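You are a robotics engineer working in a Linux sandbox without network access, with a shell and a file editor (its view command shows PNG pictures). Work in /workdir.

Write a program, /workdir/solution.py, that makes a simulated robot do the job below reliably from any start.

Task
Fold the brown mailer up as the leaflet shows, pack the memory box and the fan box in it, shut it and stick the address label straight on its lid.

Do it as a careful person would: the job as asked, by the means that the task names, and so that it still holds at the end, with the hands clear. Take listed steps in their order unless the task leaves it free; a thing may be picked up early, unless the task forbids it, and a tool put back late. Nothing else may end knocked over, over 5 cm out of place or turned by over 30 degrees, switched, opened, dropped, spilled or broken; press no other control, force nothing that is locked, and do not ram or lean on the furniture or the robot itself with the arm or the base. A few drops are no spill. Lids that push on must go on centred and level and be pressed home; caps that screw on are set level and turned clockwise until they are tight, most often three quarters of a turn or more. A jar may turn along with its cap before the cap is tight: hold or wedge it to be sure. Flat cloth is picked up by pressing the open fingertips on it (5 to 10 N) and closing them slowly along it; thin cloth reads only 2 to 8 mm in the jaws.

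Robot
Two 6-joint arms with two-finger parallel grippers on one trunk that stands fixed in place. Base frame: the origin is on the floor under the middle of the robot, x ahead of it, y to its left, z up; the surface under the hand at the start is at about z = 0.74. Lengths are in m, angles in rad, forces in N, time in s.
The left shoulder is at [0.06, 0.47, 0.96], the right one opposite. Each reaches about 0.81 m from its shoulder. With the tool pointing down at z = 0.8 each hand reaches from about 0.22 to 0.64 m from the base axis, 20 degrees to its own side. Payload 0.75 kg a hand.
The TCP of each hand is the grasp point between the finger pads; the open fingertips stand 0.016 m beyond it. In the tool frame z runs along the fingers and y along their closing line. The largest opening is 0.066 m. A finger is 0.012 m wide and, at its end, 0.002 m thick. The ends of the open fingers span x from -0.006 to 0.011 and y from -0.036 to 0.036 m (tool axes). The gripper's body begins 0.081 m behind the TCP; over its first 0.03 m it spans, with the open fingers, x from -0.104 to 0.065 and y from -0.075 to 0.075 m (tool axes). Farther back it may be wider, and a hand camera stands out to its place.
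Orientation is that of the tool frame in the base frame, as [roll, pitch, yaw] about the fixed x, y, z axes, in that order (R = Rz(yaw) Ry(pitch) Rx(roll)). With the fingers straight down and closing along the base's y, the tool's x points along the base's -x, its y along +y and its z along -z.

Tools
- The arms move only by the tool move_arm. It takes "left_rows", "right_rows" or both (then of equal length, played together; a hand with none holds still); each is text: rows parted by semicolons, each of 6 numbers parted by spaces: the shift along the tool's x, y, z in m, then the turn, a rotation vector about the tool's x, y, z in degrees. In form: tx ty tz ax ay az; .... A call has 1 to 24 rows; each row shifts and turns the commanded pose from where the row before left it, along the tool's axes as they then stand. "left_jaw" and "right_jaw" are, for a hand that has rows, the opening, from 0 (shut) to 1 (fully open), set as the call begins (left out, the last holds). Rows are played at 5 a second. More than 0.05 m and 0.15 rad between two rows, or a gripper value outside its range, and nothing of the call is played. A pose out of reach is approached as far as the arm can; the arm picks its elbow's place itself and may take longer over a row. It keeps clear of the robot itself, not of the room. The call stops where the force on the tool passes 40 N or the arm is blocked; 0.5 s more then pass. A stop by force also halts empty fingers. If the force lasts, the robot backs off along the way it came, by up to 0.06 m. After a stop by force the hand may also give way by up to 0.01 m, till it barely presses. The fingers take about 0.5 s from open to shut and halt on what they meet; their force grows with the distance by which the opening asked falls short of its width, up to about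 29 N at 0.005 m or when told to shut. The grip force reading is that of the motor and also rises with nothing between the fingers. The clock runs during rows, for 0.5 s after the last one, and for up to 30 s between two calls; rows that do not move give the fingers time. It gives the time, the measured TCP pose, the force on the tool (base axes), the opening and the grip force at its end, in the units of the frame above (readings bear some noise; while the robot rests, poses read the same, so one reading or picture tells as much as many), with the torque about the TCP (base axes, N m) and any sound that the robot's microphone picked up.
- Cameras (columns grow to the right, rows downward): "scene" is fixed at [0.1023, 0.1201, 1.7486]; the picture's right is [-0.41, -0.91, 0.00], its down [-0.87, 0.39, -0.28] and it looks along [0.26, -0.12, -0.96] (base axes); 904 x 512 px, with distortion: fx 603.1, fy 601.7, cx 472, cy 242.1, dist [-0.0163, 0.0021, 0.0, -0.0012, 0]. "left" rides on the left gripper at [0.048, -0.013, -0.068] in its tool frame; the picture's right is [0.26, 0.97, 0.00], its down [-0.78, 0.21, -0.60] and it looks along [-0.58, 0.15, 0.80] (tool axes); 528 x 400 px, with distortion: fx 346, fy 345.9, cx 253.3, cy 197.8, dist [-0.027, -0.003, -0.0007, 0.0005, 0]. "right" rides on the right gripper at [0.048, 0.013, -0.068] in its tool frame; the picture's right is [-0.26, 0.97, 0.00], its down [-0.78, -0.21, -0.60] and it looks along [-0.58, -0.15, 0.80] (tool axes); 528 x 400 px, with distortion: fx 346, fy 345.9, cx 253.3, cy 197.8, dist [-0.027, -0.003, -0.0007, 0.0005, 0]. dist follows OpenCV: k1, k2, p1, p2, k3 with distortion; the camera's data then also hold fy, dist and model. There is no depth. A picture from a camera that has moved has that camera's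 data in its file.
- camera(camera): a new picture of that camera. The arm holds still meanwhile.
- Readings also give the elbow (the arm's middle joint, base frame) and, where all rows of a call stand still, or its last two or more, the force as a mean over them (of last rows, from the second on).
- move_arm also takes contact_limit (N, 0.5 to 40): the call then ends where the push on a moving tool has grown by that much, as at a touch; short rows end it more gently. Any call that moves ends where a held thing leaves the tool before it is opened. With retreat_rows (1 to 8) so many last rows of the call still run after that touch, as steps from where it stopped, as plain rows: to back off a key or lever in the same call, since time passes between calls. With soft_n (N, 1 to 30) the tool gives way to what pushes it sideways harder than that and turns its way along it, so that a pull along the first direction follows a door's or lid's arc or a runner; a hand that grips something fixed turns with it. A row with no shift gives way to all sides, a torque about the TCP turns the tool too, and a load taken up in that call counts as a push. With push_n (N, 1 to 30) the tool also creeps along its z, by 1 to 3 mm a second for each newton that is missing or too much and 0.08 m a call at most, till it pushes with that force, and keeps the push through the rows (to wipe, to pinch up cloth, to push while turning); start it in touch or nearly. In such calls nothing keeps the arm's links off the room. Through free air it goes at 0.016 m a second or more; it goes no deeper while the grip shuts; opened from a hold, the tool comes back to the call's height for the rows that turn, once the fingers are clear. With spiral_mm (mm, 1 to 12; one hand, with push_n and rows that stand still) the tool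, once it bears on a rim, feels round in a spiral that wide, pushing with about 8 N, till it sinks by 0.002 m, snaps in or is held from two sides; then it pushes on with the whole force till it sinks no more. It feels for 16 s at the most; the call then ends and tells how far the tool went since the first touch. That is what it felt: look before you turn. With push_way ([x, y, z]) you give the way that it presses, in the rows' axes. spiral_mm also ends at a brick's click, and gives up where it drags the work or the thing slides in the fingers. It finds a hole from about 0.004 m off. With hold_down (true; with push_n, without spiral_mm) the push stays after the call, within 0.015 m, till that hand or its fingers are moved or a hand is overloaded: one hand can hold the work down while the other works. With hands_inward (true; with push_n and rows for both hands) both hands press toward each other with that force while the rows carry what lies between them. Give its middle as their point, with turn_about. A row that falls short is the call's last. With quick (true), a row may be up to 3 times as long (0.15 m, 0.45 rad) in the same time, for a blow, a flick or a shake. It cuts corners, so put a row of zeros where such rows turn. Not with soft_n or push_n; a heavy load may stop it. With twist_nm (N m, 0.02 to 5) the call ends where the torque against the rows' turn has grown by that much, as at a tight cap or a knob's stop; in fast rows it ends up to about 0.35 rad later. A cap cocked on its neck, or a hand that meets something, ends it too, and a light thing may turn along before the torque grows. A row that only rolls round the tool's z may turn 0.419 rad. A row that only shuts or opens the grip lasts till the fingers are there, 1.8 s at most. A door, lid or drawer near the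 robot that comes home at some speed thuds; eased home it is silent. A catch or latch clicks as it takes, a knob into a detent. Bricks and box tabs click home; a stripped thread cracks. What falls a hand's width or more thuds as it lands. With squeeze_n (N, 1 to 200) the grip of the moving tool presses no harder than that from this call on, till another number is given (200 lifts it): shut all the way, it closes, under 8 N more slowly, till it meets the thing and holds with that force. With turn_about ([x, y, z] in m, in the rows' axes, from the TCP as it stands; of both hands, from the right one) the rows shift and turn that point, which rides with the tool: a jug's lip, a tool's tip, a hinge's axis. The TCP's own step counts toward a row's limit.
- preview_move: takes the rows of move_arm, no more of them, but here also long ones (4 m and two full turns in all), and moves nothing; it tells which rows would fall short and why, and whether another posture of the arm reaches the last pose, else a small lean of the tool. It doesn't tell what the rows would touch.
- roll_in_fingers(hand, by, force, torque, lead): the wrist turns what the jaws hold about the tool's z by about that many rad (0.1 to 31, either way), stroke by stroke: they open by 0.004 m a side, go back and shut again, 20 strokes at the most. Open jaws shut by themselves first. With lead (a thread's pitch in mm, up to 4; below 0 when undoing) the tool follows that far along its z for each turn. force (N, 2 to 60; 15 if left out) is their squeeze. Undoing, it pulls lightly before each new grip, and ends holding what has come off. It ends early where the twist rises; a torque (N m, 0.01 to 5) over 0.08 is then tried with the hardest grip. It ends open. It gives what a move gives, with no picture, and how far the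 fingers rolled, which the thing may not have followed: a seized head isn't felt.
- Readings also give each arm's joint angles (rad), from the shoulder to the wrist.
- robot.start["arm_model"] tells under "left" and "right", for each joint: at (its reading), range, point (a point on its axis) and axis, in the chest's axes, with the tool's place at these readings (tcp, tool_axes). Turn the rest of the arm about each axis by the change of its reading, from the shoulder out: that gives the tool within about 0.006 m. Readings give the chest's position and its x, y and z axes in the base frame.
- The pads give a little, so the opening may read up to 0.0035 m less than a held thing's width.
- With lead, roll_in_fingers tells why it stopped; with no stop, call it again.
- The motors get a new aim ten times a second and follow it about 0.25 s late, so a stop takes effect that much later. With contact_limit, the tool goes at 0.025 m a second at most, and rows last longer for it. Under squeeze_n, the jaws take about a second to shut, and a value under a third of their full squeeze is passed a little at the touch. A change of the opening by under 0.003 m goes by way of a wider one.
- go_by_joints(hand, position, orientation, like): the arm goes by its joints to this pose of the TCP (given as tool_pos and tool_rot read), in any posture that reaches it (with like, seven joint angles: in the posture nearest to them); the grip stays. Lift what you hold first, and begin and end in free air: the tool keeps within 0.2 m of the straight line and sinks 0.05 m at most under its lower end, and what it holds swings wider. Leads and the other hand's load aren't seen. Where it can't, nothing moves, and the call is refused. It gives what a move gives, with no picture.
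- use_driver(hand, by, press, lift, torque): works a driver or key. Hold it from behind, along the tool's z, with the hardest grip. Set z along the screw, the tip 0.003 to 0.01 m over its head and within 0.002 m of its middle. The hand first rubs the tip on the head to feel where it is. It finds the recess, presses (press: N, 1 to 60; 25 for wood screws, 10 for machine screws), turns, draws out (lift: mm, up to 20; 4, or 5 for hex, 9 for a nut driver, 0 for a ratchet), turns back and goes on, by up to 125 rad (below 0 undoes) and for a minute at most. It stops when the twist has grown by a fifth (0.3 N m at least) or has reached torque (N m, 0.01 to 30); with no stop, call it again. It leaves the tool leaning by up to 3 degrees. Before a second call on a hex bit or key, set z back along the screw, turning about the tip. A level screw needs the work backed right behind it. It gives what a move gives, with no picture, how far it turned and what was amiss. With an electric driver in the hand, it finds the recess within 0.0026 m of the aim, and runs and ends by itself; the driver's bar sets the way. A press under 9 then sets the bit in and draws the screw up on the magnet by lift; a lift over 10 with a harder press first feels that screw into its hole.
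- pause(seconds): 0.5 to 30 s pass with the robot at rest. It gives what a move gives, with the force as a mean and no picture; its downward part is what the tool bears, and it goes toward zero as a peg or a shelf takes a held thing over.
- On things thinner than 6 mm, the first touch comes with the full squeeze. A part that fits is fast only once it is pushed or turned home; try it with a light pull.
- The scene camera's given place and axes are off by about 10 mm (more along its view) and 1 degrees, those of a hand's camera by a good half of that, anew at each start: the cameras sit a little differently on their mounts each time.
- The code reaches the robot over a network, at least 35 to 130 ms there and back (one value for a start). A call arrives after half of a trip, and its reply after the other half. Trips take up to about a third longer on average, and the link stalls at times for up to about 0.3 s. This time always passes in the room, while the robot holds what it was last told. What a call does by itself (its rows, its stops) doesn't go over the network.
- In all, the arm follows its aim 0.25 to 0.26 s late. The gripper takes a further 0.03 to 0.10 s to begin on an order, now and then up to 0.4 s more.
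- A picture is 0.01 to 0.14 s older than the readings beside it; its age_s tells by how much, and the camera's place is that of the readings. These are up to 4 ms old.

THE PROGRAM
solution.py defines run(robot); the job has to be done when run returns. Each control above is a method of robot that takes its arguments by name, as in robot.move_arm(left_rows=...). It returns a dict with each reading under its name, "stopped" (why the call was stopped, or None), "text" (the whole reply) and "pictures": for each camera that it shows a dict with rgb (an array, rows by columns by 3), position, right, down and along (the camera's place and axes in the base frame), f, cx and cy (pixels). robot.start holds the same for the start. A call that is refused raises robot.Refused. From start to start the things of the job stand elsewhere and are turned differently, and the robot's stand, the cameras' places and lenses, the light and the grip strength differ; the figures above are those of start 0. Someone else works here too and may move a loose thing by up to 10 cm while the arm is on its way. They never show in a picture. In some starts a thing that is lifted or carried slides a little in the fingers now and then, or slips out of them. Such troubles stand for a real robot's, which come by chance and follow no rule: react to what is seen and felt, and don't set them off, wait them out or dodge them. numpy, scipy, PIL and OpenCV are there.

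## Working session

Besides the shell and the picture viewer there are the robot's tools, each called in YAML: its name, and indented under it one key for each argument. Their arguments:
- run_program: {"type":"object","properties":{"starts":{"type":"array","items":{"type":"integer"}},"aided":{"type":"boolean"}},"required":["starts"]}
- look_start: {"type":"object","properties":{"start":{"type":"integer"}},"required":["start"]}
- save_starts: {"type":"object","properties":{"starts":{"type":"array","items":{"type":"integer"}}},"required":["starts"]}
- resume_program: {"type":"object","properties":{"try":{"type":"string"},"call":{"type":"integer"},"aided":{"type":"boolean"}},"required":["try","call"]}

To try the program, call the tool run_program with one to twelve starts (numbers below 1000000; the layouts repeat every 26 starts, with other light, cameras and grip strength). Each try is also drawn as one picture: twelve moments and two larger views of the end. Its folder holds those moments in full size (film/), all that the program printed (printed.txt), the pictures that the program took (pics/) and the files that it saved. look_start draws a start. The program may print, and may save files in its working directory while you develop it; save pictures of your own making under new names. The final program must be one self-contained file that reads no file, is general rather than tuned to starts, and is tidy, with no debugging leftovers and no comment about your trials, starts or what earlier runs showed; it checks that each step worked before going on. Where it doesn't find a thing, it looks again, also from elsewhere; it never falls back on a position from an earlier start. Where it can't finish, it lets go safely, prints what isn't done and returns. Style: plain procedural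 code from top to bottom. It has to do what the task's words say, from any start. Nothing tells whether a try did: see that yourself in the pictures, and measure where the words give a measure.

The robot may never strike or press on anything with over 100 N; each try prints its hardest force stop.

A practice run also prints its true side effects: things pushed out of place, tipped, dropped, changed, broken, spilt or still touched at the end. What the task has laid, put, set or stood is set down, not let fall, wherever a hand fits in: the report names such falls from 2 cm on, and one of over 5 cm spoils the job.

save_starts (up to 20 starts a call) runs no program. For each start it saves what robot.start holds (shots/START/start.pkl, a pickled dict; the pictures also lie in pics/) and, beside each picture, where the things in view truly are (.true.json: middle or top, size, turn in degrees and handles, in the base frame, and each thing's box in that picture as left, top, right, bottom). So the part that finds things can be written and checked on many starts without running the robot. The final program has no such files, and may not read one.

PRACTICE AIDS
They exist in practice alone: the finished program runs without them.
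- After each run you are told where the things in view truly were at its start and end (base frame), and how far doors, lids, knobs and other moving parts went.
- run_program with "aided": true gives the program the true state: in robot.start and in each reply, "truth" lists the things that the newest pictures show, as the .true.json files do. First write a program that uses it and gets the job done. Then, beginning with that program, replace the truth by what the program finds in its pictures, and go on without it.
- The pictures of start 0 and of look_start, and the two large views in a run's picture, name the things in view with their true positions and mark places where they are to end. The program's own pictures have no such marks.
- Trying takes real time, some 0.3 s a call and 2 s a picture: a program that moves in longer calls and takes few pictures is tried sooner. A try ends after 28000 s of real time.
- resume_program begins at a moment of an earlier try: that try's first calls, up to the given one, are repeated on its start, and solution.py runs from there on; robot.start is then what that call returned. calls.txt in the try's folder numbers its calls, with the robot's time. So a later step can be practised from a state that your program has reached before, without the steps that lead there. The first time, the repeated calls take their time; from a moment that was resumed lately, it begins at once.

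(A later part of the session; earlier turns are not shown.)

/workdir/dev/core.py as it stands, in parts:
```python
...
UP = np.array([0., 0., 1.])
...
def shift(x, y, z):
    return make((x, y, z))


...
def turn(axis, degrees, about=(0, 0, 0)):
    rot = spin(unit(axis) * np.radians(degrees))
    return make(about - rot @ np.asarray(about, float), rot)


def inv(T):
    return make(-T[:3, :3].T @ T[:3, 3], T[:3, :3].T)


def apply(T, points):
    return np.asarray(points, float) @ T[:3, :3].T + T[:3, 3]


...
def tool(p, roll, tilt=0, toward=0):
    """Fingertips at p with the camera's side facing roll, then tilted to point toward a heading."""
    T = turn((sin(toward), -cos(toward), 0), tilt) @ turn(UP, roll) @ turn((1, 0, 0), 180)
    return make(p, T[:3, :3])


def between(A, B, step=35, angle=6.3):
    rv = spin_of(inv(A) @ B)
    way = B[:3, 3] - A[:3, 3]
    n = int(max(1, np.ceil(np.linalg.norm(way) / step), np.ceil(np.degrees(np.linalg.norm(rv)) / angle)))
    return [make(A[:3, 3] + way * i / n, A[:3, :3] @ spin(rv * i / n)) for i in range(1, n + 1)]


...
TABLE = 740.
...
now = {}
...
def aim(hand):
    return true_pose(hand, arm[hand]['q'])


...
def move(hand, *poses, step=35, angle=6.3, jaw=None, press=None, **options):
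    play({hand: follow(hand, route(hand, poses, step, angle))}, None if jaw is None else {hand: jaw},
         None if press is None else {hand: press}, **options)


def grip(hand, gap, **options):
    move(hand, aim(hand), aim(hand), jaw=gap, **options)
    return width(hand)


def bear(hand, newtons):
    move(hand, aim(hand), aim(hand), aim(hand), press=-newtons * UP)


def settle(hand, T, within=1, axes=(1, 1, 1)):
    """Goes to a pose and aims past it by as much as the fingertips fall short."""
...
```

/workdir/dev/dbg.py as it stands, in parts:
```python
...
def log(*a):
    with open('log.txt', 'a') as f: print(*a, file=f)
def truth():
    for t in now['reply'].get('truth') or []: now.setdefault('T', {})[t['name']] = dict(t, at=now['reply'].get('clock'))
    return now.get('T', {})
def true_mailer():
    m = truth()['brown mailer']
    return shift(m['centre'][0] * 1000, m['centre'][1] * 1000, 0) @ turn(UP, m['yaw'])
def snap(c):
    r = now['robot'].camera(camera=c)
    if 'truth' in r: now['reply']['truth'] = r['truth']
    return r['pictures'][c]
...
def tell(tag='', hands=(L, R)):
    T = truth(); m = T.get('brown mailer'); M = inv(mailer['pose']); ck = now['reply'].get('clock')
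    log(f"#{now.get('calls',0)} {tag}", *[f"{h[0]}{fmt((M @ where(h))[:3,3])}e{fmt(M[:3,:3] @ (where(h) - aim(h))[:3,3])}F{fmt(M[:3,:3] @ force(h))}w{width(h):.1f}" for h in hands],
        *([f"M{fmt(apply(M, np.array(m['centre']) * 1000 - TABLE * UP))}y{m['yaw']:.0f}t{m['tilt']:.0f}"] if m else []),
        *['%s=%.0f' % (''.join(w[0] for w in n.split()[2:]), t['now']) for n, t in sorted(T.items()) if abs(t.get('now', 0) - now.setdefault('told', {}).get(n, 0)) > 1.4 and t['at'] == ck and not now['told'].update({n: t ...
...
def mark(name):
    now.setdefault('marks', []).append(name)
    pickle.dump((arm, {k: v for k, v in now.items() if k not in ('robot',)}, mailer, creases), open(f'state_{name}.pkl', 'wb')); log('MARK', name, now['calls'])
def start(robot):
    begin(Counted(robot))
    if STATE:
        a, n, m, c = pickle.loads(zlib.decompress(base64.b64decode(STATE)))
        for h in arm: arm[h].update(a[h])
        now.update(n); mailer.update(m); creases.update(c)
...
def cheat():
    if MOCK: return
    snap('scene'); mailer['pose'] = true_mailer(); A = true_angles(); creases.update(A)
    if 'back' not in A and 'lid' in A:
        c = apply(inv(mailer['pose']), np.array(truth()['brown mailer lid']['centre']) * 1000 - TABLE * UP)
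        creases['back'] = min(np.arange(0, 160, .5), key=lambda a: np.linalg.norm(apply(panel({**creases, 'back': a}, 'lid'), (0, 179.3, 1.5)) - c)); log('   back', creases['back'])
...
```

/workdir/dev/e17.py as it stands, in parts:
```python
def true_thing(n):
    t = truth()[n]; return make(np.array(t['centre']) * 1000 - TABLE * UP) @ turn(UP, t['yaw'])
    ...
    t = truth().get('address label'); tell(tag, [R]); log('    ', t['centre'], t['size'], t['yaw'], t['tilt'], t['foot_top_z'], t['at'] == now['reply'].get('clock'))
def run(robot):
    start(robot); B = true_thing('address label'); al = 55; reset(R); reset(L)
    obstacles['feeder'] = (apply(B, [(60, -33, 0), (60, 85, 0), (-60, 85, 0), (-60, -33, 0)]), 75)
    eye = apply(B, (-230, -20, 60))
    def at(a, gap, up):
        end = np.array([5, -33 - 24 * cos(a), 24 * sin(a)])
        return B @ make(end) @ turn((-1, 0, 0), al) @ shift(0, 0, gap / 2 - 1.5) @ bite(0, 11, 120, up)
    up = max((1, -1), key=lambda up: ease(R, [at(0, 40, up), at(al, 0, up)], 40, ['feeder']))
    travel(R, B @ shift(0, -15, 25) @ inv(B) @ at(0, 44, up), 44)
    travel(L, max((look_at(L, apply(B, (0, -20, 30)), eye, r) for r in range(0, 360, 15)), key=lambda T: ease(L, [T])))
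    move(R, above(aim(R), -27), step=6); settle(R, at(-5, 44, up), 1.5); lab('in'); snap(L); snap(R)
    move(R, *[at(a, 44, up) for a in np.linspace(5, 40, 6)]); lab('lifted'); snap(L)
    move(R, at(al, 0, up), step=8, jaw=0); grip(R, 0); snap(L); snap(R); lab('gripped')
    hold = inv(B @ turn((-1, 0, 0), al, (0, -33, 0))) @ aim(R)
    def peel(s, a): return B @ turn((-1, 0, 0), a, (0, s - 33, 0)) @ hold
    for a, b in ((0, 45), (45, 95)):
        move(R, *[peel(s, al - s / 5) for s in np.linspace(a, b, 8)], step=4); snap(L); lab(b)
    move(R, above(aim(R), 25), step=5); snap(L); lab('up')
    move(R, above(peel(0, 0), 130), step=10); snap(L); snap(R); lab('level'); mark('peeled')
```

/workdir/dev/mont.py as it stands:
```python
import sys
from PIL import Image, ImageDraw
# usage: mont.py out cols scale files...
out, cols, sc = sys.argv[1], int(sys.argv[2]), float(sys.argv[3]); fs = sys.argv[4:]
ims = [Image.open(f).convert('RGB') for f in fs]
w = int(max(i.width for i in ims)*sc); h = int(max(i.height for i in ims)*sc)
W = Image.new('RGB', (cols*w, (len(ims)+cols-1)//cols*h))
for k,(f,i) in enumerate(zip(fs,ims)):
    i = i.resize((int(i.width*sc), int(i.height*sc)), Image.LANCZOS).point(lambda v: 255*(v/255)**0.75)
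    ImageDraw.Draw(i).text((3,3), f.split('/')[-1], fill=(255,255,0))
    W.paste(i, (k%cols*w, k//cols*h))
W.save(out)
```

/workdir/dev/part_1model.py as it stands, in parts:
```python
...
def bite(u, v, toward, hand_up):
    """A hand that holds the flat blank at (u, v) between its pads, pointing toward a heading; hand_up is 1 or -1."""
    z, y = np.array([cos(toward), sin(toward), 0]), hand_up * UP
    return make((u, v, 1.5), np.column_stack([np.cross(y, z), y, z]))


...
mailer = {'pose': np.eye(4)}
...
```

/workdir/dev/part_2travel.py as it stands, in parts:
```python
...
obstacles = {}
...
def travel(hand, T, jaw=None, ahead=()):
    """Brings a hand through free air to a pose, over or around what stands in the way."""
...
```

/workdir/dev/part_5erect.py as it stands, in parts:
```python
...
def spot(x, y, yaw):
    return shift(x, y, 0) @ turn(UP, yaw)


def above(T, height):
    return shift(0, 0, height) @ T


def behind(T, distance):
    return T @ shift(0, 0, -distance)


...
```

View /tmp/a.png

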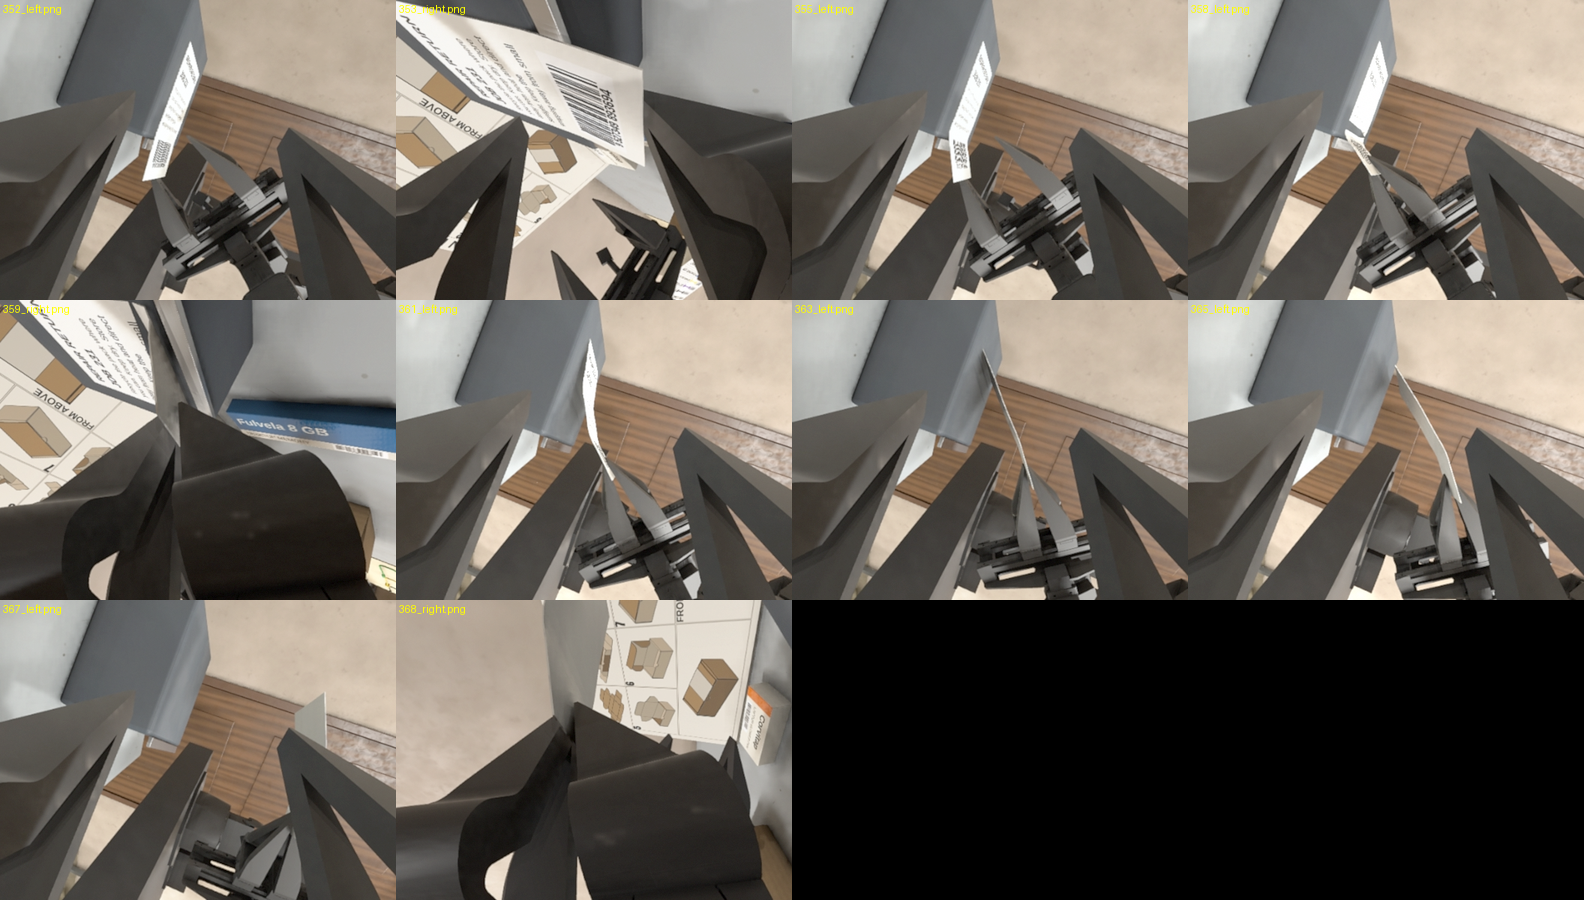

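```bash
cd /workdir; python3 - <<'E'
s=open('dev/e17.py').read()
a=s.index('def run')
s=s[:a]+'''def run(robot):
    start(robot); M = mailer['pose']
    obstacles['feeder'] = (apply(true_thing('label feeder'), [(60, -59, 0), (60, 59, 0), (-60, 59, 0), (-60, -59, 0)]), 75)
    P = tool((-101, 0, 25), 180, 25, 0)
    travel(L, M @ shift(-15, 0, 0) @ P, 66); move(L, M @ P, *[T @ P for T in between(M, spot(400, 150, -72), 6, 2)], step=6); move(L, behind(aim(L), 40)); cheat(); tell('pushed')
    M = mailer['pose']
    def lb(tag):
        t = truth().get('address label'); tell(tag); log('    ', apply(inv(true_mailer()), np.array(t['centre']) * 1000 - TABLE * UP), t['yaw'], t['tilt'], t['foot_top_z'], t['at'] == now['reply'].get('clock'), {k: v for k, v in t.items() if k not in ('centre', 'yaw', 'tilt', 'foot_top_z', 'at', 'size', 'name', 'box')})
    def at(h, pitch):
        return M @ shift(25, 57 - np.sqrt(99 ** 2 - h * h), 70 + h) @ turn((-1, 0, 0), pitch) @ shift(0, 0, -1.5) @ bite(0, 0, 120, up)
    up = 1 if aim(R)[2, 1] > 0 else -1
    def rub(u, v, z=69): return M @ tool((u, v, z), 180, 25, 0)
    travel(L, behind(rub(20, 20), 90), 20)
    travel(R, above(at(50, 18), 40)); snap(L)
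    move(R, above(at(50, 18), 8), step=8); settle(R, above(at(50, 18), 8), 1); lb('over'); snap(L)
    move(R, at(50, 18), at(40, 18), step=3); lb('touch')
    move(R, *[at(h, 18) for h in (30, 20, 10, 5)], step=3); lb('laid'); snap(L); mark('laid')
    move(L, rub(20, 20, 80)); move(L, rub(20, 20), step=4); bear(L, 6); lb('held')
    grip(R, 14); lb('opened'); snap(L)
    move(R, M @ shift(0, -35, 0) @ inv(M) @ aim(R), step=3); lb('out'); snap(L); snap(R)
    move(R, behind(aim(R), 40)); lb('away')
    move(L, rub(20, -42), step=5); lb('rubbed'); move(L, rub(20, 42), step=5); lb('rubbed')
    move(L, behind(aim(L), 70), press=0 * UP); snap(L); snap(R); lb('end'); mark('stuck')
'''
open('dev/e17.py','w').write(s)
E
dev/b e17 051 peeled && time FROM=14 python3 dev/mock.py 0 | tail -32 | grep -v ": [01]}$"
```

```text
21:03:47
['peeled'] r ['travel', 'travel'] {'arm': 2, 'wrist': 592, 'limit': array([89.,  3., 20., 89., 18., 63.])}
['peeled'] r [] {'arm': 2, 'wrist': 593, 'limit': array([ 95.,  -0.,  19.,  94.,  76., 158.])}
olution.py", line 1015, in play
    return _play2(joints, *a, **k)
  File "/workdir/solution.py", line 986, in play
    return _play(joints, *a, **k)
  File "/workdir/solution.py", line 287, in play
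    raise Failed('the %s arm does not reach' % hand)
<run_path>.Failed: the right arm does not reach

#320 pushed l(-29,-18,66)e(-5,-1,5)F(-1,-0,2)w66.0 r(453,-51,203)e(-0,0,-2)F(5,-1,3)w0.3 M(0,0,1)y-92t0
NOT ALLOWED right [350.7 214.  128. ] [ 78.3  69.3  36.4 -79.3  47.7  14.7]
runs/051_start0/state_peeled.pkl counter 316 clock 645.5 [['303', '645.5', 's', 'move_arm'], ['304', '645.5', 's', 'camera']]

real	0m6.932s
user	0m6.842s
sys	0m0.140s
```

```bash
cd /workdir && sed -i "s/cheat(); tell('pushed')/mailer['pose'] = spot(400, 150, -72); cheat(); tell('pushed')/" dev/e17.py; dev/b e17 051 peeled && time FROM=14 python3 dev/mock.py 0 | tail -32 | grep -v ": [01]}$"
```

```text
21:04:00
['peeled'] r ['travel', 'travel'] {'arm': 2}
['peeled'] r [] {'arm': 3}
['peeled'] r [] {'platform': 3}
['laid'] r [] {'platform': -10}
mock ok 688 s 8 picturesruns/051_start0/state_peeled.pkl counter 316 clock 645.5 [['303', '645.5', 's', 'move_arm'], ['304', '645.5', 's', 'camera']]

real	0m6.852s
user	0m6.811s
sys	0m0.107s
```

```bash
cd /workdir && python3 - <<'E'
s=open('dev/e17.py').read()
s=s.replace("at(h, 18) for h in (30, 20, 10, 5)","at(h, 26 - h / 5) for h in (30, 20, 10, 5)").replace("shift(0, -35, 0)","shift(0, -22, 3)").replace("move(R, behind(aim(R), 40))","move(R, above(aim(R), 40))")
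open('dev/e17.py','w').write(s)
E
dev/b e17 051 peeled && time FROM=14 python3 dev/mock.py 0 | tail -32 | grep -v ": [01]}$"
```

```text
21:04:14
['peeled'] r ['travel', 'travel'] {'arm': 2}
['peeled'] r [] {'arm': 3}
['laid'] l [] {'arm': -3}
['laid'] r [] {'arm': -4}
mock ok 687 s 8 picturesruns/051_start0/state_peeled.pkl counter 316 clock 645.5 [['303', '645.5', 's', 'move_arm'], ['304', '645.5', 's', 'camera']]

real	0m6.527s
user	0m6.586s
sys	0m0.094s
```

resume_program:
  try: "051_start0"
  call: 303
  aided: true

```text
start 0: the program ran to its end; ended at 695 s after 31 calls; force stops 0; side effects: none; picture: runs/052_start0/film.png
truly, at the start (base frame, m): brown mailer middle [0.372, 0.244, 0.741], turned -90.0 degrees; memory box middle [0.349, -0.075, 0.748], turned 179.0 degrees; brown mailer inside top [0.376, 0.244, 0.743], turned -90.0 degrees; fan box middle [0.486, -0.017, 0.751], turned 91.0 degrees; address label middle [0.357, -0.228, 0.815], turned -115.0 degrees; brown mailer back wall middle [0.463, 0.244, 0.741], turned to -0.0 degrees (shut 90.0, open 0.0); brown mailer right back ear middle [0.462, 0.129, 0.741], turned to 0.0 degrees (shut 90.0, open 0.0); brown mailer lid middle [0.552, 0.244, 0.741], turned to -0.0 degrees (shut 90.0, open 0.0); brown mailer left back ear middle [0.461, 0.359, 0.741], turned to 0.0 degrees (shut 90.0, open 0.0); brown mailer right outer wall middle [0.373, 0.116, 0.741], turned to -0.0 degrees (shut 90.0, open 0.0); brown mailer right inner wall middle [0.373, 0.042, 0.741], turned to 0.0 degrees (shut 90.0, open 0.0); brown mailer left outer wall middle [0.372, 0.371, 0.741], turned to -0.0 degrees (shut 90.0, open 0.0); brown mailer front wall middle [0.282, 0.243, 0.741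], turned to 0.0 degrees (shut 90.0, open 0.0); label feeder middle [0.381, -0.24, 0.777], turned -115.0 degrees; brown mailer right lid wing middle [0.552, 0.137, 0.741], turned to 0.0 degrees (shut 90.0, open 0.0); brown mailer left lid wing middle [0.551, 0.351, 0.741], turned to 0.0 degrees (shut 90.0, open 0.0)
truly, at the end (base frame, m): brown mailer middle [0.431, 0.154, 0.741], turned -76.0 degrees; memory box middle [0.349, -0.075, 0.748], turned 179.0 degrees; fan box middle [0.486, -0.017, 0.751], turned 91.0 degrees; address label middle [0.44, 0.133, 0.809], turned -77.0 degrees; brown mailer lid middle [0.439, 0.156, 0.807], turned to 97.7 degrees (shut 90.0, open 0.0); brown mailer left wall top middle [0.409, 0.242, 0.81], turned to 78.7 degrees (shut 90.0, open 0.0); brown mailer front wall middle [0.374, 0.14, 0.775], turned to 85.0 degrees (shut 90.0, open 0.0); brown mailer tuck flap middle [0.383, 0.142, 0.774], turned to 81.2 degrees (shut 90.0, open 0.0); brown mailer right wall top middle [0.453, 0.067, 0.809], turned to 93.4 degrees (shut 90.0, open 0.0); brown mailer back wall middle [0.489, 0.169, 0.776], turned to 84.7 degrees (shut 90.0, open 0.0); brown mailer left inner wall middle [0.41, 0.238, 0.777], turned to 100.6 degrees (shut 90.0, open 0.0); brown mailer left outer wall middle [0.408, 0.245, 0.776], turned to 89.6 degrees (shut 90.0, open 0.0); brown mailer right front ear middle [0.42, 0.058, 0.776], turned to 89.5 degrees (shut 90.0, open 0.0); brown mailer right inner wall middle [0.452, 0.07, 0.776], turned to 86.0 degrees (shut 90.0, open 0.0); brown mailer right outer wall middle [0.454, 0.063, 0.776], turned to 89.6 degrees (shut 90.0, open 0.0); label feeder middle [0.381, -0.24, 0.777], turned -115.0 degrees
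truly, parts that move: brown mailer back wall turns from 90 (shut) to 0 (open) degrees: -0 at the start, -0 to 91.1 on the way, 84.7 at the end; brown mailer right back ear turns from 90 (shut) to 0 (open) degrees: 0 at the start, 0 to 0 on the way, 0 at the end; brown mailer lid turns from 90 (shut) to 0 (open) degrees: -0 at the start, -0 to 97.7 on the way, 97.7 at the end; brown mailer left back ear turns from 90 (shut) to 0 (open) degrees: 0 at the start, 0 to 0 on the way, 0 at the end; brown mailer right outer wall turns from 90 (shut) to 0 (open) degrees: -0 at the start, -0 to 89.6 on the way, 89.6 at the end; brown mailer right inner wall turns from 90 (shut) to 0 (open) degrees: 0 at the start, 0 to 86 on the way, 86 at the end; brown mailer left outer wall turns from 90 (shut) to 0 (open) degrees: -0 at the start, -0 to 89.7 on the way, 89.6 at the end; brown mailer front wall turns from 90 (shut) to 0 (open) degrees: 0 at the start, 0 to 85.4 on the way, 85 at the end
```

```bash
cd /workdir && dev/r 4 0.75
```

```text
runs/052_start0 21:06:39
#321 pushed l(-119,1,61)e(2,-0,0)F(4,5,-4)w65.7 r(328,-155,204)e(-2,0,-1)F(2,-0,2)w0.1 M(0,0,1)y-77t0
#329 over l(-15,18,151)e(3,-2,0)F(-3,-3,-1)w19.6 r(27,-29,126)e(-0,-1,-2)F(-4,4,-0)w0.1 M(0,0,1)y-77t0
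     [ 24.4   3.6 104. ] -78.0 34 [0.816, 0.873] True {}
#331 touch l(-15,18,151)e(3,-2,0)F(-3,-3,-1)w19.6 r(24,-34,108)e(-1,-1,-2)F(-2,2,3)w0.1 M(0,0,1)y-77t0
     [21.1  2.3 93. ] -78.0 25 [0.81, 0.855] True {}
#332 laid l(-15,18,151)e(3,-2,0)F(-2,-2,1)w19.6 r(22,-43,76)e(-3,-1,1)F(7,-5,7)w0.1 M(-3,-1,1)y-77t0
     [23.1 -2.3 76. ] -78.0 2 [0.808, 0.824] True {}
MARK laid 333
#336 held l(22,19,72)e(2,-1,3)F(-1,-0,11)w20.0 r(22,-43,76)e(-3,-1,1)F(6,-6,6)w0.1 M(-4,-1,1)y-76t0
     [24.  -2.9 76. ] -78.0 2 [0.808, 0.824] True {}
#337 opened l(22,19,72)e(2,-1,3)F(-2,-1,13)w19.9 r(22,-41,79)e(-3,1,4)F(7,-5,8)w12.9 M(-4,-1,1)y-76t0
     [23.8 -3.9 74. ] -78.0 2 [0.808, 0.821] True {}
#339 out l(22,19,72)e(2,-1,3)F(-2,-1,13)w19.5 r(22,-64,78)e(-3,-0,0)F(-6,5,-6)w14.1 M(-4,-1,1)y-76t0
     [23.5 -4.8 70. ] -78.0 2 [0.808, 0.811] True {}
#342 away l(22,19,72)e(2,-1,3)F(-2,-1,14)w19.5 r(22,-66,118)e(-3,-2,0)F(-6,5,-6)w14.1 M(-4,-1,1)y-76t0
     [23.5 -4.8 70. ] -78.0 2 [0.808, 0.811] True {}
#343 rubbed l(18,-36,71)e(-2,6,2)F(4,6,2)w20.3 r(23,-66,118)e(-2,-2,0)F(-7,4,-5)w14.1 M(-4,-18,1)y-77t0
     [22.6 -4.2 70. ] -79.0 2 [0.808, 0.811] True {}
#344 rubbed l(25,33,71)e(5,-9,2)F(-6,-8,12)w18.9 r(23,-66,118)e(-2,-3,0)F(-6,3,-5)w14.1 M(3,40,1)y-76t0 bw=85 l=98 rwt=93 tf=81
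     [23.5  3.4 69. ] -78.0 2 [0.807, 0.811] True {}
#347 end l(-10,39,135)e(-0,-3,2)F(5,5,-2)w19.8 r(23,-66,119)e(-2,-3,1)F(-6,4,-4)w14.1 M(-1,42,1)y-76t0
     [22.6  3.7 69. ] -77.0 2 [0.806, 0.811] True {}
MARK stuck 347
```

View /tmp/a.png

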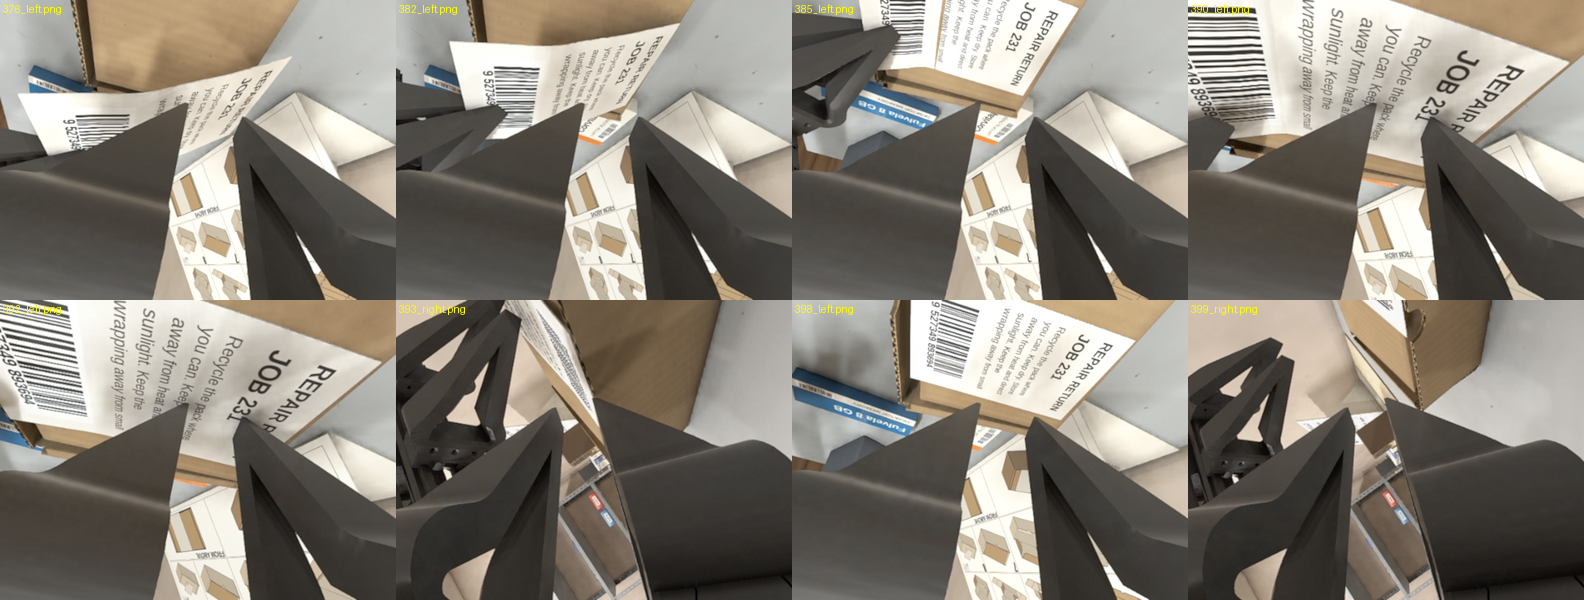

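```bash
cd /workdir && cp dev/e17.py dev/e18.py; cat dev/flatfit.py dev/calfit3.py dev/calvals.py dev/e5.py; python3 dev/mont.py /tmp/a.png 7 0.5 $(for s in $(seq 0 25); do echo shots/$s/pics/000_left.png; done)
```

```text
import numpy as np, cv2, pickle, sys
from scipy.spatial.transform import Rotation as Rot
from scipy.optimize import least_squares
from scipy.ndimage import map_coordinates
np.set_printoptions(precision=2, suppress=True, linewidth=160)
def proj(pic,c,R,P):
    q=(P-c)@R; z=np.maximum(q[:,2],1); x=np.clip(q[:,0]/z,-1.3,1.3); y=np.clip(q[:,1]/z,-1.3,1.3); k1,k2,p1,p2,_=pic['dist']; r=x*x+y*y; d=1+k1*r+k2*r*r
    return np.c_[pic['f']*(x*d+2*p1*x*y+p2*(r+2*x*x))+pic['cx'], pic['fy']*(y*d+p1*(r+2*y*y)+2*p2*x*y)+pic['cy']]
chains=[[(0,-113.9),(5.5,-115.4),(9.3,-119.3),(10.8,-124.5),(90,-124.5)],[(90,-122.5),(118,-120.6),(142.5,-106.4),(142.5,-62.5),(139.5,-59.5)],[(143,-58),(161.3,-58)],[(161.3,-54),(234,-50.8),(234,-39)],[(234,-20),(234,20)],[(234,39),(234,50.8),(161.3,54)],[(161.3,58),(143,58)],[(139.5,59.5),(142.5,62.5),(142.5,106.4),(118,120.6),(90,122.5)],
 [(92,128.6),(102,133),(112.1,140.4),(122.1,150.4),(133.5,164),(141.5,175),(141.5,207.3),(82,228.4),(82,234)],[(77.2,234),(77.2,277),(75.7,284),(71.5,290.5),(65,294.8),(58,296.3),(0,296.3)]]+[[(84.4,a),(84.4,b),(89,b),(89,a),(84.4,a)] for a,b in ((-41.3,-17.5),(17.5,41.3))]
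P0=[];N0=[]
for sg in (1,-1):
  for ch in chains:
    ch=np.array(ch,float)
    for a,b in zip(ch,ch[1:]):
        l=np.linalg.norm(b-a); d=(b-a)/l
        for t in np.arange(1.5,l-1,3): p=a+d*t; P0.append((p[0]*sg,p[1],3)); N0.append((d[1]*sg,-d[0],0))
ne=len(P0)
for sg in (1,-1):
    for u,v0,v1 in [(93.3,-12,12),(90,62,118),(90,-118,-62),(82,132,226)]:
        for v in np.arange(v0,v1,4): P0.append((u*sg,v,3));N0.append((1,0,0))
for v in (-56.5,56.5,124.7,234):
    for u in np.arange(-74,75,4): P0.append((u,v,3));N0.append((0,1,0))
P0=np.array(P0,float);N0=np.array(N0,float)
def fit(pic,c0,R0):
    im=pic['rgb'].astype(np.float32); g=cv2.GaussianBlur((im[...,0]-im[...,2])/(im.sum(2)+30),(0,0),.7)
    lum=cv2.GaussianBlur(np.log(im.sum(2)+10),(0,0),1.0)
    dark=(im.sum(2)<0.5*np.percentile(im.sum(2),80)).astype(np.uint8); dark=cv2.dilate(cv2.erode(dark,np.ones((7,7))),np.ones((15,15)))
    gb=np.where(dark,np.nan,cv2.GaussianBlur(g,(0,0),1.5)); best=(-1,)
    sh=np.stack(np.meshgrid(np.arange(-70,71,4),np.arange(-70,71,4)),-1).reshape(-1,1,2)
    for a in np.radians(np.arange(-8,8.1,2)):
        R=R0@Rot.from_rotvec([0,0,a]).as_matrix()
        v=[map_coordinates(gb,(proj(pic,c0,R,(P0+k*N0)[:ne:2])+sh)[...,::-1].transpose(2,0,1),order=0,cval=np.nan) for k in (-4,4)]
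        sc=np.nansum(np.clip(v[0]-v[1],-.08,.08),1); k=sc.argmax()
        if sc[k]>best[0]: best=(sc[k],R@Rot.from_rotvec([sh[k,0,1]/400,-sh[k,0,0]/400,0]).as_matrix())
    x=np.r_[0,0,0,Rot.from_matrix(best[1]@R0.T).as_rotvec()]
    for rng in [16,10,6,4,3,2]:
        c=c0+x[:3]; R=Rot.from_rotvec(x[3:]).as_matrix()@R0
        P=P0.copy();N=N0; P[:ne,2]=np.where(((c-P)*N).sum(1)>0,0,3)[:ne]
        a=proj(pic,c,R,P); b=proj(pic,c,R,P+np.c_[-N[:,1],N[:,0],N[:,2]])-a; n=np.c_[b[:,1],-b[:,0]]; n/=np.linalg.norm(n,axis=1)[:,None]+1e-9
        n*=np.sign(((proj(pic,c,R,P+N)-a)*n).sum(1))[:,None]
        s=np.arange(-rng-3,rng+3.01,0.25); q=a[:,None]+s[None,:,None]*n[:,None]; q=[q[...,1],q[...,0]]
        v=map_coordinates(g,q,order=1,cval=np.nan); dk=map_coordinates(dark,q,order=0,cval=1); w=map_coordinates(lum,q,order=1,cval=np.nan)
        d=np.nan_to_num(np.r_[(v[:,8:-16]-v[:,16:-8])[:ne],(w[:,:-24]+w[:,24:]-2*w[:,12:-12])[ne:]])*(1-dk[:,12:-12]); k=d.argmax(1); ok=d.max(1)>0.03
        tgt=a+s[12:-12][k][:,None]*n; wt=np.where(P[:,2]>0,1,.4)[ok]
        f=lambda x: np.r_[wt*((proj(pic,c0+x[:3],Rot.from_rotvec(x[3:]).as_matrix()@R0,P[ok])-tgt[ok])*n[ok]).sum(1), x[:3]/30*rng/3, x[3:]/0.2*rng/3]
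        r=least_squares(f,x,loss='cauchy',f_scale=rng/4,x_scale=[1,1,1,.005,.005,.005]); x=r.x
    return c0+x[:3],Rot.from_rotvec(x[3:]).as_matrix()@R0,r.jac.T@r.jac,(abs(r.fun)<1).sum(),np.median(abs(r.fun))
if __name__=='__main__':
  for s in (0,1,25):
    L=pickle.load(open(f'runs/006_start{s}/log.pkl','rb')); m=L[0]['truth'][0]
    RB=Rot.from_euler('z',m['yaw'],degrees=True).as_matrix(); tB=np.r_[m['centre'][:2],.74]*1000; O=[]
    for l in L:
        pic=l['pic']; R0=Rot.from_matrix(np.column_stack([pic['right'],pic['down'],pic['along']])).as_matrix(); c0=pic['position']*1000
        c,R,H,n,md=fit(pic,RB.T@(c0-tB),RB.T@R0); B=np.kron(np.eye(2),RB)
        O.append(dict(h=l['cam'],r=l['r'],lead=l['lead'][l['cam']],c0=c0,R0=R0,c=RB@c+tB,R=RB@R,H=B@H@B.T,n=n,md=md,tB=tB))
    print(s,[(int(o['n']),round(float(o['md']),1)) for o in O]); pickle.dump(O,open(f'/tmp/cal{s}.pkl','wb'))
exec(open('dev/calfit.py').read().split('for s in (0,1,25)')[0])
import cv2
from scipy.ndimage import map_coordinates
MC={'left':np.array([47.4,-12.6,-67.3]),'right':np.array([47.3,12.3,-68.1])}
MR={'left':Rot.from_rotvec([-31.15,-23.9,72.5],degrees=True).as_matrix(),'right':Rot.from_rotvec([-25.65,-33.3,100.8],degrees=True).as_matrix()}
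CAL={}
for s in (0,1,25):
  for h in ('left','right'):
    O=[o for o in pickle.load(open(f'/tmp/cal{s}.pkl','rb')) if o['h']==h]
    pics=[l['pic'] for l in pickle.load(open(f'runs/006_start{s}/log.pkl','rb')) if l['cam']==h]; pic=pics[0]
    g=np.median([p['rgb'].astype(np.float32).sum(2) for p in pics],0); t=cv2.threshold((g/3).astype(np.uint8),0,1,cv2.THRESH_OTSU+cv2.THRESH_BINARY_INV)[1]
    K=np.array([[pic['f'],0,pic['cx']],[0,pic['fy'],pic['cy']],[0,0,1]])
    for o in O:
        p=np.array(o['r'][h+'_tool_pos']); R=Rot.from_euler('xyz',o['r'][h+'_tool_rot']).as_matrix()
        o['q']=ik(h,p,R,joints(o['r'],h)); o['W']=np.linalg.cholesky(np.linalg.inv(np.linalg.inv(o['H'])*2+np.diag([.2]*3+[.001]*3)**2)).T
        o['qc']=None; Rc=o['R0']@MR[h].T; o['qc']=ik(h,(o['c0']-Rc@MC[h])/1000,Rc,o['q'])
    for key in ('q','qc'):
        sig=np.r_[[5]*3,[10]*3,[40]*6,[4]*3,5,5]
        def res(y,rep=False):
            x=y*sig; out=[];E=[]; sh=np.array([60,-470*SIDE[h],960])
            for o in O:
                p,R=fk(h,o[key]+x[6:12]/1000); p=p*1000
                Q=Rot.from_rotvec([x[15]/1000,x[16]/1000,0]).as_matrix(); p=Q@(p-sh)+sh+x[12:15]; R=Q@R
                c=p+R@(MC[h]+x[:3]); C=R@Rot.from_rotvec(x[3:6]/1000).as_matrix()@MR[h]
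                e=np.r_[c-o['c'],Rot.from_matrix(C@o['R'].T).as_rotvec()]; out.append(o['W']@e); E.append(np.r_[e[:3]+np.cross(e[3:],p+16*R[:,2]-c),R.T@e[3:]*1000])
            return np.array(E) if rep else np.r_[np.concatenate(out),y]
        r=least_squares(res,np.zeros(17),method='lm'); x=r.x*sig
        print(s,h,key,'cost %.0f'%r.cost,'rms',np.sqrt((res(r.x,1)**2).mean(0)),*(['mount',x[:6],'base',x[12:]] if key=='qc' else []))
    CAL[s,h]=x
    # finger silhouettes as rays in the tool frame
    c=MC[h]+x[:3]; C=Rot.from_rotvec(x[3:6]/1000).as_matrix()@MR[h]
    CAL[s,h,'img']=(g,c,C)
pickle.dump(CAL,open('dev/cal.pkl','wb'))
open('dev/calvals.py','w').write('CALS = '+repr({k:[round(float(a),2) for a in v] for k,v in CAL.items() if len(k)==2})+'\n')
# servo
for s in (0,25,1):
  for h in ('left','right'):
    A=[];B=[];Ld=[]
    for l in pickle.load(open(f'runs/006_start{s}/log.pkl','rb')):
        if l['cam']!=h: continue
        if any('reach' in k for k in l['r']): break
        q=ik(h,np.array(l['r'][h+'_tool_pos']),Rot.from_euler('xyz',l['r'][h+'_tool_rot']).as_matrix(),joints(l['r'],h)); B.append((q-ik(h,*l['cmd'][h],q))*1000); Ld.append(l['lead'][h]*1000/np.array([4.5, 12.5, 6.5, 3, 3, 8.5])); A.append(grav(h,q))
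    A,B,Ld=map(np.array,(A,B,Ld))
    for j in (1,2,3,4):
        X=np.c_[Ld[:,j],A[:,j]]
        c=np.linalg.lstsq(X,B[:,j],rcond=None)[0]; print(f'{s} {h[0]}{j} g {abs(A[:,j]).mean():.1f}',c,'sd %.1f'%np.std(B[:,j]-X@c),end=' | ')
    print()
d=pickle.load(open('shots/0/start.pkl','rb'))['pictures']['scene']
for px,z in [((300,447),.833),((700,257),.833),((70,202),.74),((575,42),.74),((688,232),.74),((172,452),.74)]:
    r=d['along']+d['right']*(px[0]-d['cx'])/d['f']+d['down']*(px[1]-d['cy'])/d['f']; print((d['position']+r*(z-d['position'][2])/r[2])*1000,end='')
CALS = {(0, 'left'): [1.93, -7.91, 2.93, -5.51, -14.23, -1.53, -0.13, 1.89, 3.09, 11.87, -36.11, 46.85, -5.36, 2.13, 0.69, 0.53, -4.22], (0, 'right'): [3.11, 3.66, -5.07, 0.15, -5.77, 1.67, 14.85, 5.74, -5.74, -65.47, 3.31, 35.28, -4.24, 4.9, 0.08, -2.01, -1.85], (1, 'left'): [6.01, -1.35, -6.45, 14.15, 6.33, 2.06, 7.4, -3.59, -6.42, 3.2, 23.37, -33.74, 5.4, 2.57, -0.16, -0.12, 4.62], (1, 'right'): [-0.48, 1.27, -0.92, -6.66, 0.18, 4.16, 27.7, -3.48, 5.68, -121.46, -31.34, 70.84, -11.33, 11.0, -2.69, -8.92, -7.97], (25, 'left'): [5.86, -4.58, -10.52, -6.09, -0.65, -4.98, -11.19, -8.88, -7.27, 47.56, 25.21, 88.81, 4.71, 3.36, -0.61, -0.49, 8.54], (25, 'right'): [-5.35, -2.54, 3.54, -3.68, 1.28, 1.88, -1.71, -0.18, -7.61, -8.11, 15.34, 26.55, -2.15, 1.47, -0.6, 1.55, 2.63]}
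def run(robot):
    start(robot); use_cal(0); M = now['M'] = true_mailer()
    hold = lambda z: M @ tool((75, 0, z), -25, 40, 155)
    sc = lambda v, z, t=3: M @ tool((-30, v, z), 180, t, 90) @ shift(0, 33, 0)
    s2 = lambda u, z, t=50: M @ tool((u, 0, z), -90, t, 0) @ shift(0, -33, 0)
    dr = lambda u, v, z: M @ tool((u, v + 50, z), -90)
    swing({L: posture(L, dr(0, 0, 40))}); move(L, dr(0, 0, -1), step=8); move(L, dr(40, 20, -1), step=8); move(L, dr(40, 20, 100)); snap('scene'); tell()
    M = now['M'] = true_mailer()
    swing({R: posture(R, hold(100)), L: posture(L, s2(-245, 100))}, {R: 0})
    play({R: route(R, [hold(15)]), L: route(L, [s2(-245, 10)])})
    move(R, hold(-18), step=8); tell()
    move(L, s2(-245, 0), step=4); snap(L); snap('scene'); mark('a')
    for u, z in ((-236, 0), (-229, 0), (-228, 4), (-227, 10), (-225, 20), (-220, 35), (-210, 55), (-195, 75), (-175, 92), (-150, 105), (-120, 112), (-90, 112)):
        move(L, s2(u, z), step=4); tell(u, [L])
    snap(L); snap(R); mark('b'); move(L, s2(-90, 135), step=4); tell('off'); snap(R); move(L, s2(-160, 160)); snap('scene'); tell('off', []); snap(R)
    now['reply'] = now['robot'].pause(seconds=5); tell('wait', [])
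    swing({L: posture(L, sc(-135, 160))}); move(L, sc(-135, 15)); mark('c')
    move(L, sc(-133, -1), step=8); tell()
    for v in (-125, -119):
        move(L, sc(v, -1), step=3); tell(v, [L])
    for a in (3, 6, 10, 20, 30, 45, 60):
        move(L, sc(-56.5 - 61 * cos(a), 61 * sin(a) - 2), step=3); tell(a, [L])
    move(L, sc(-130, 55), step=5); tell('off', [L]); snap(R)
```

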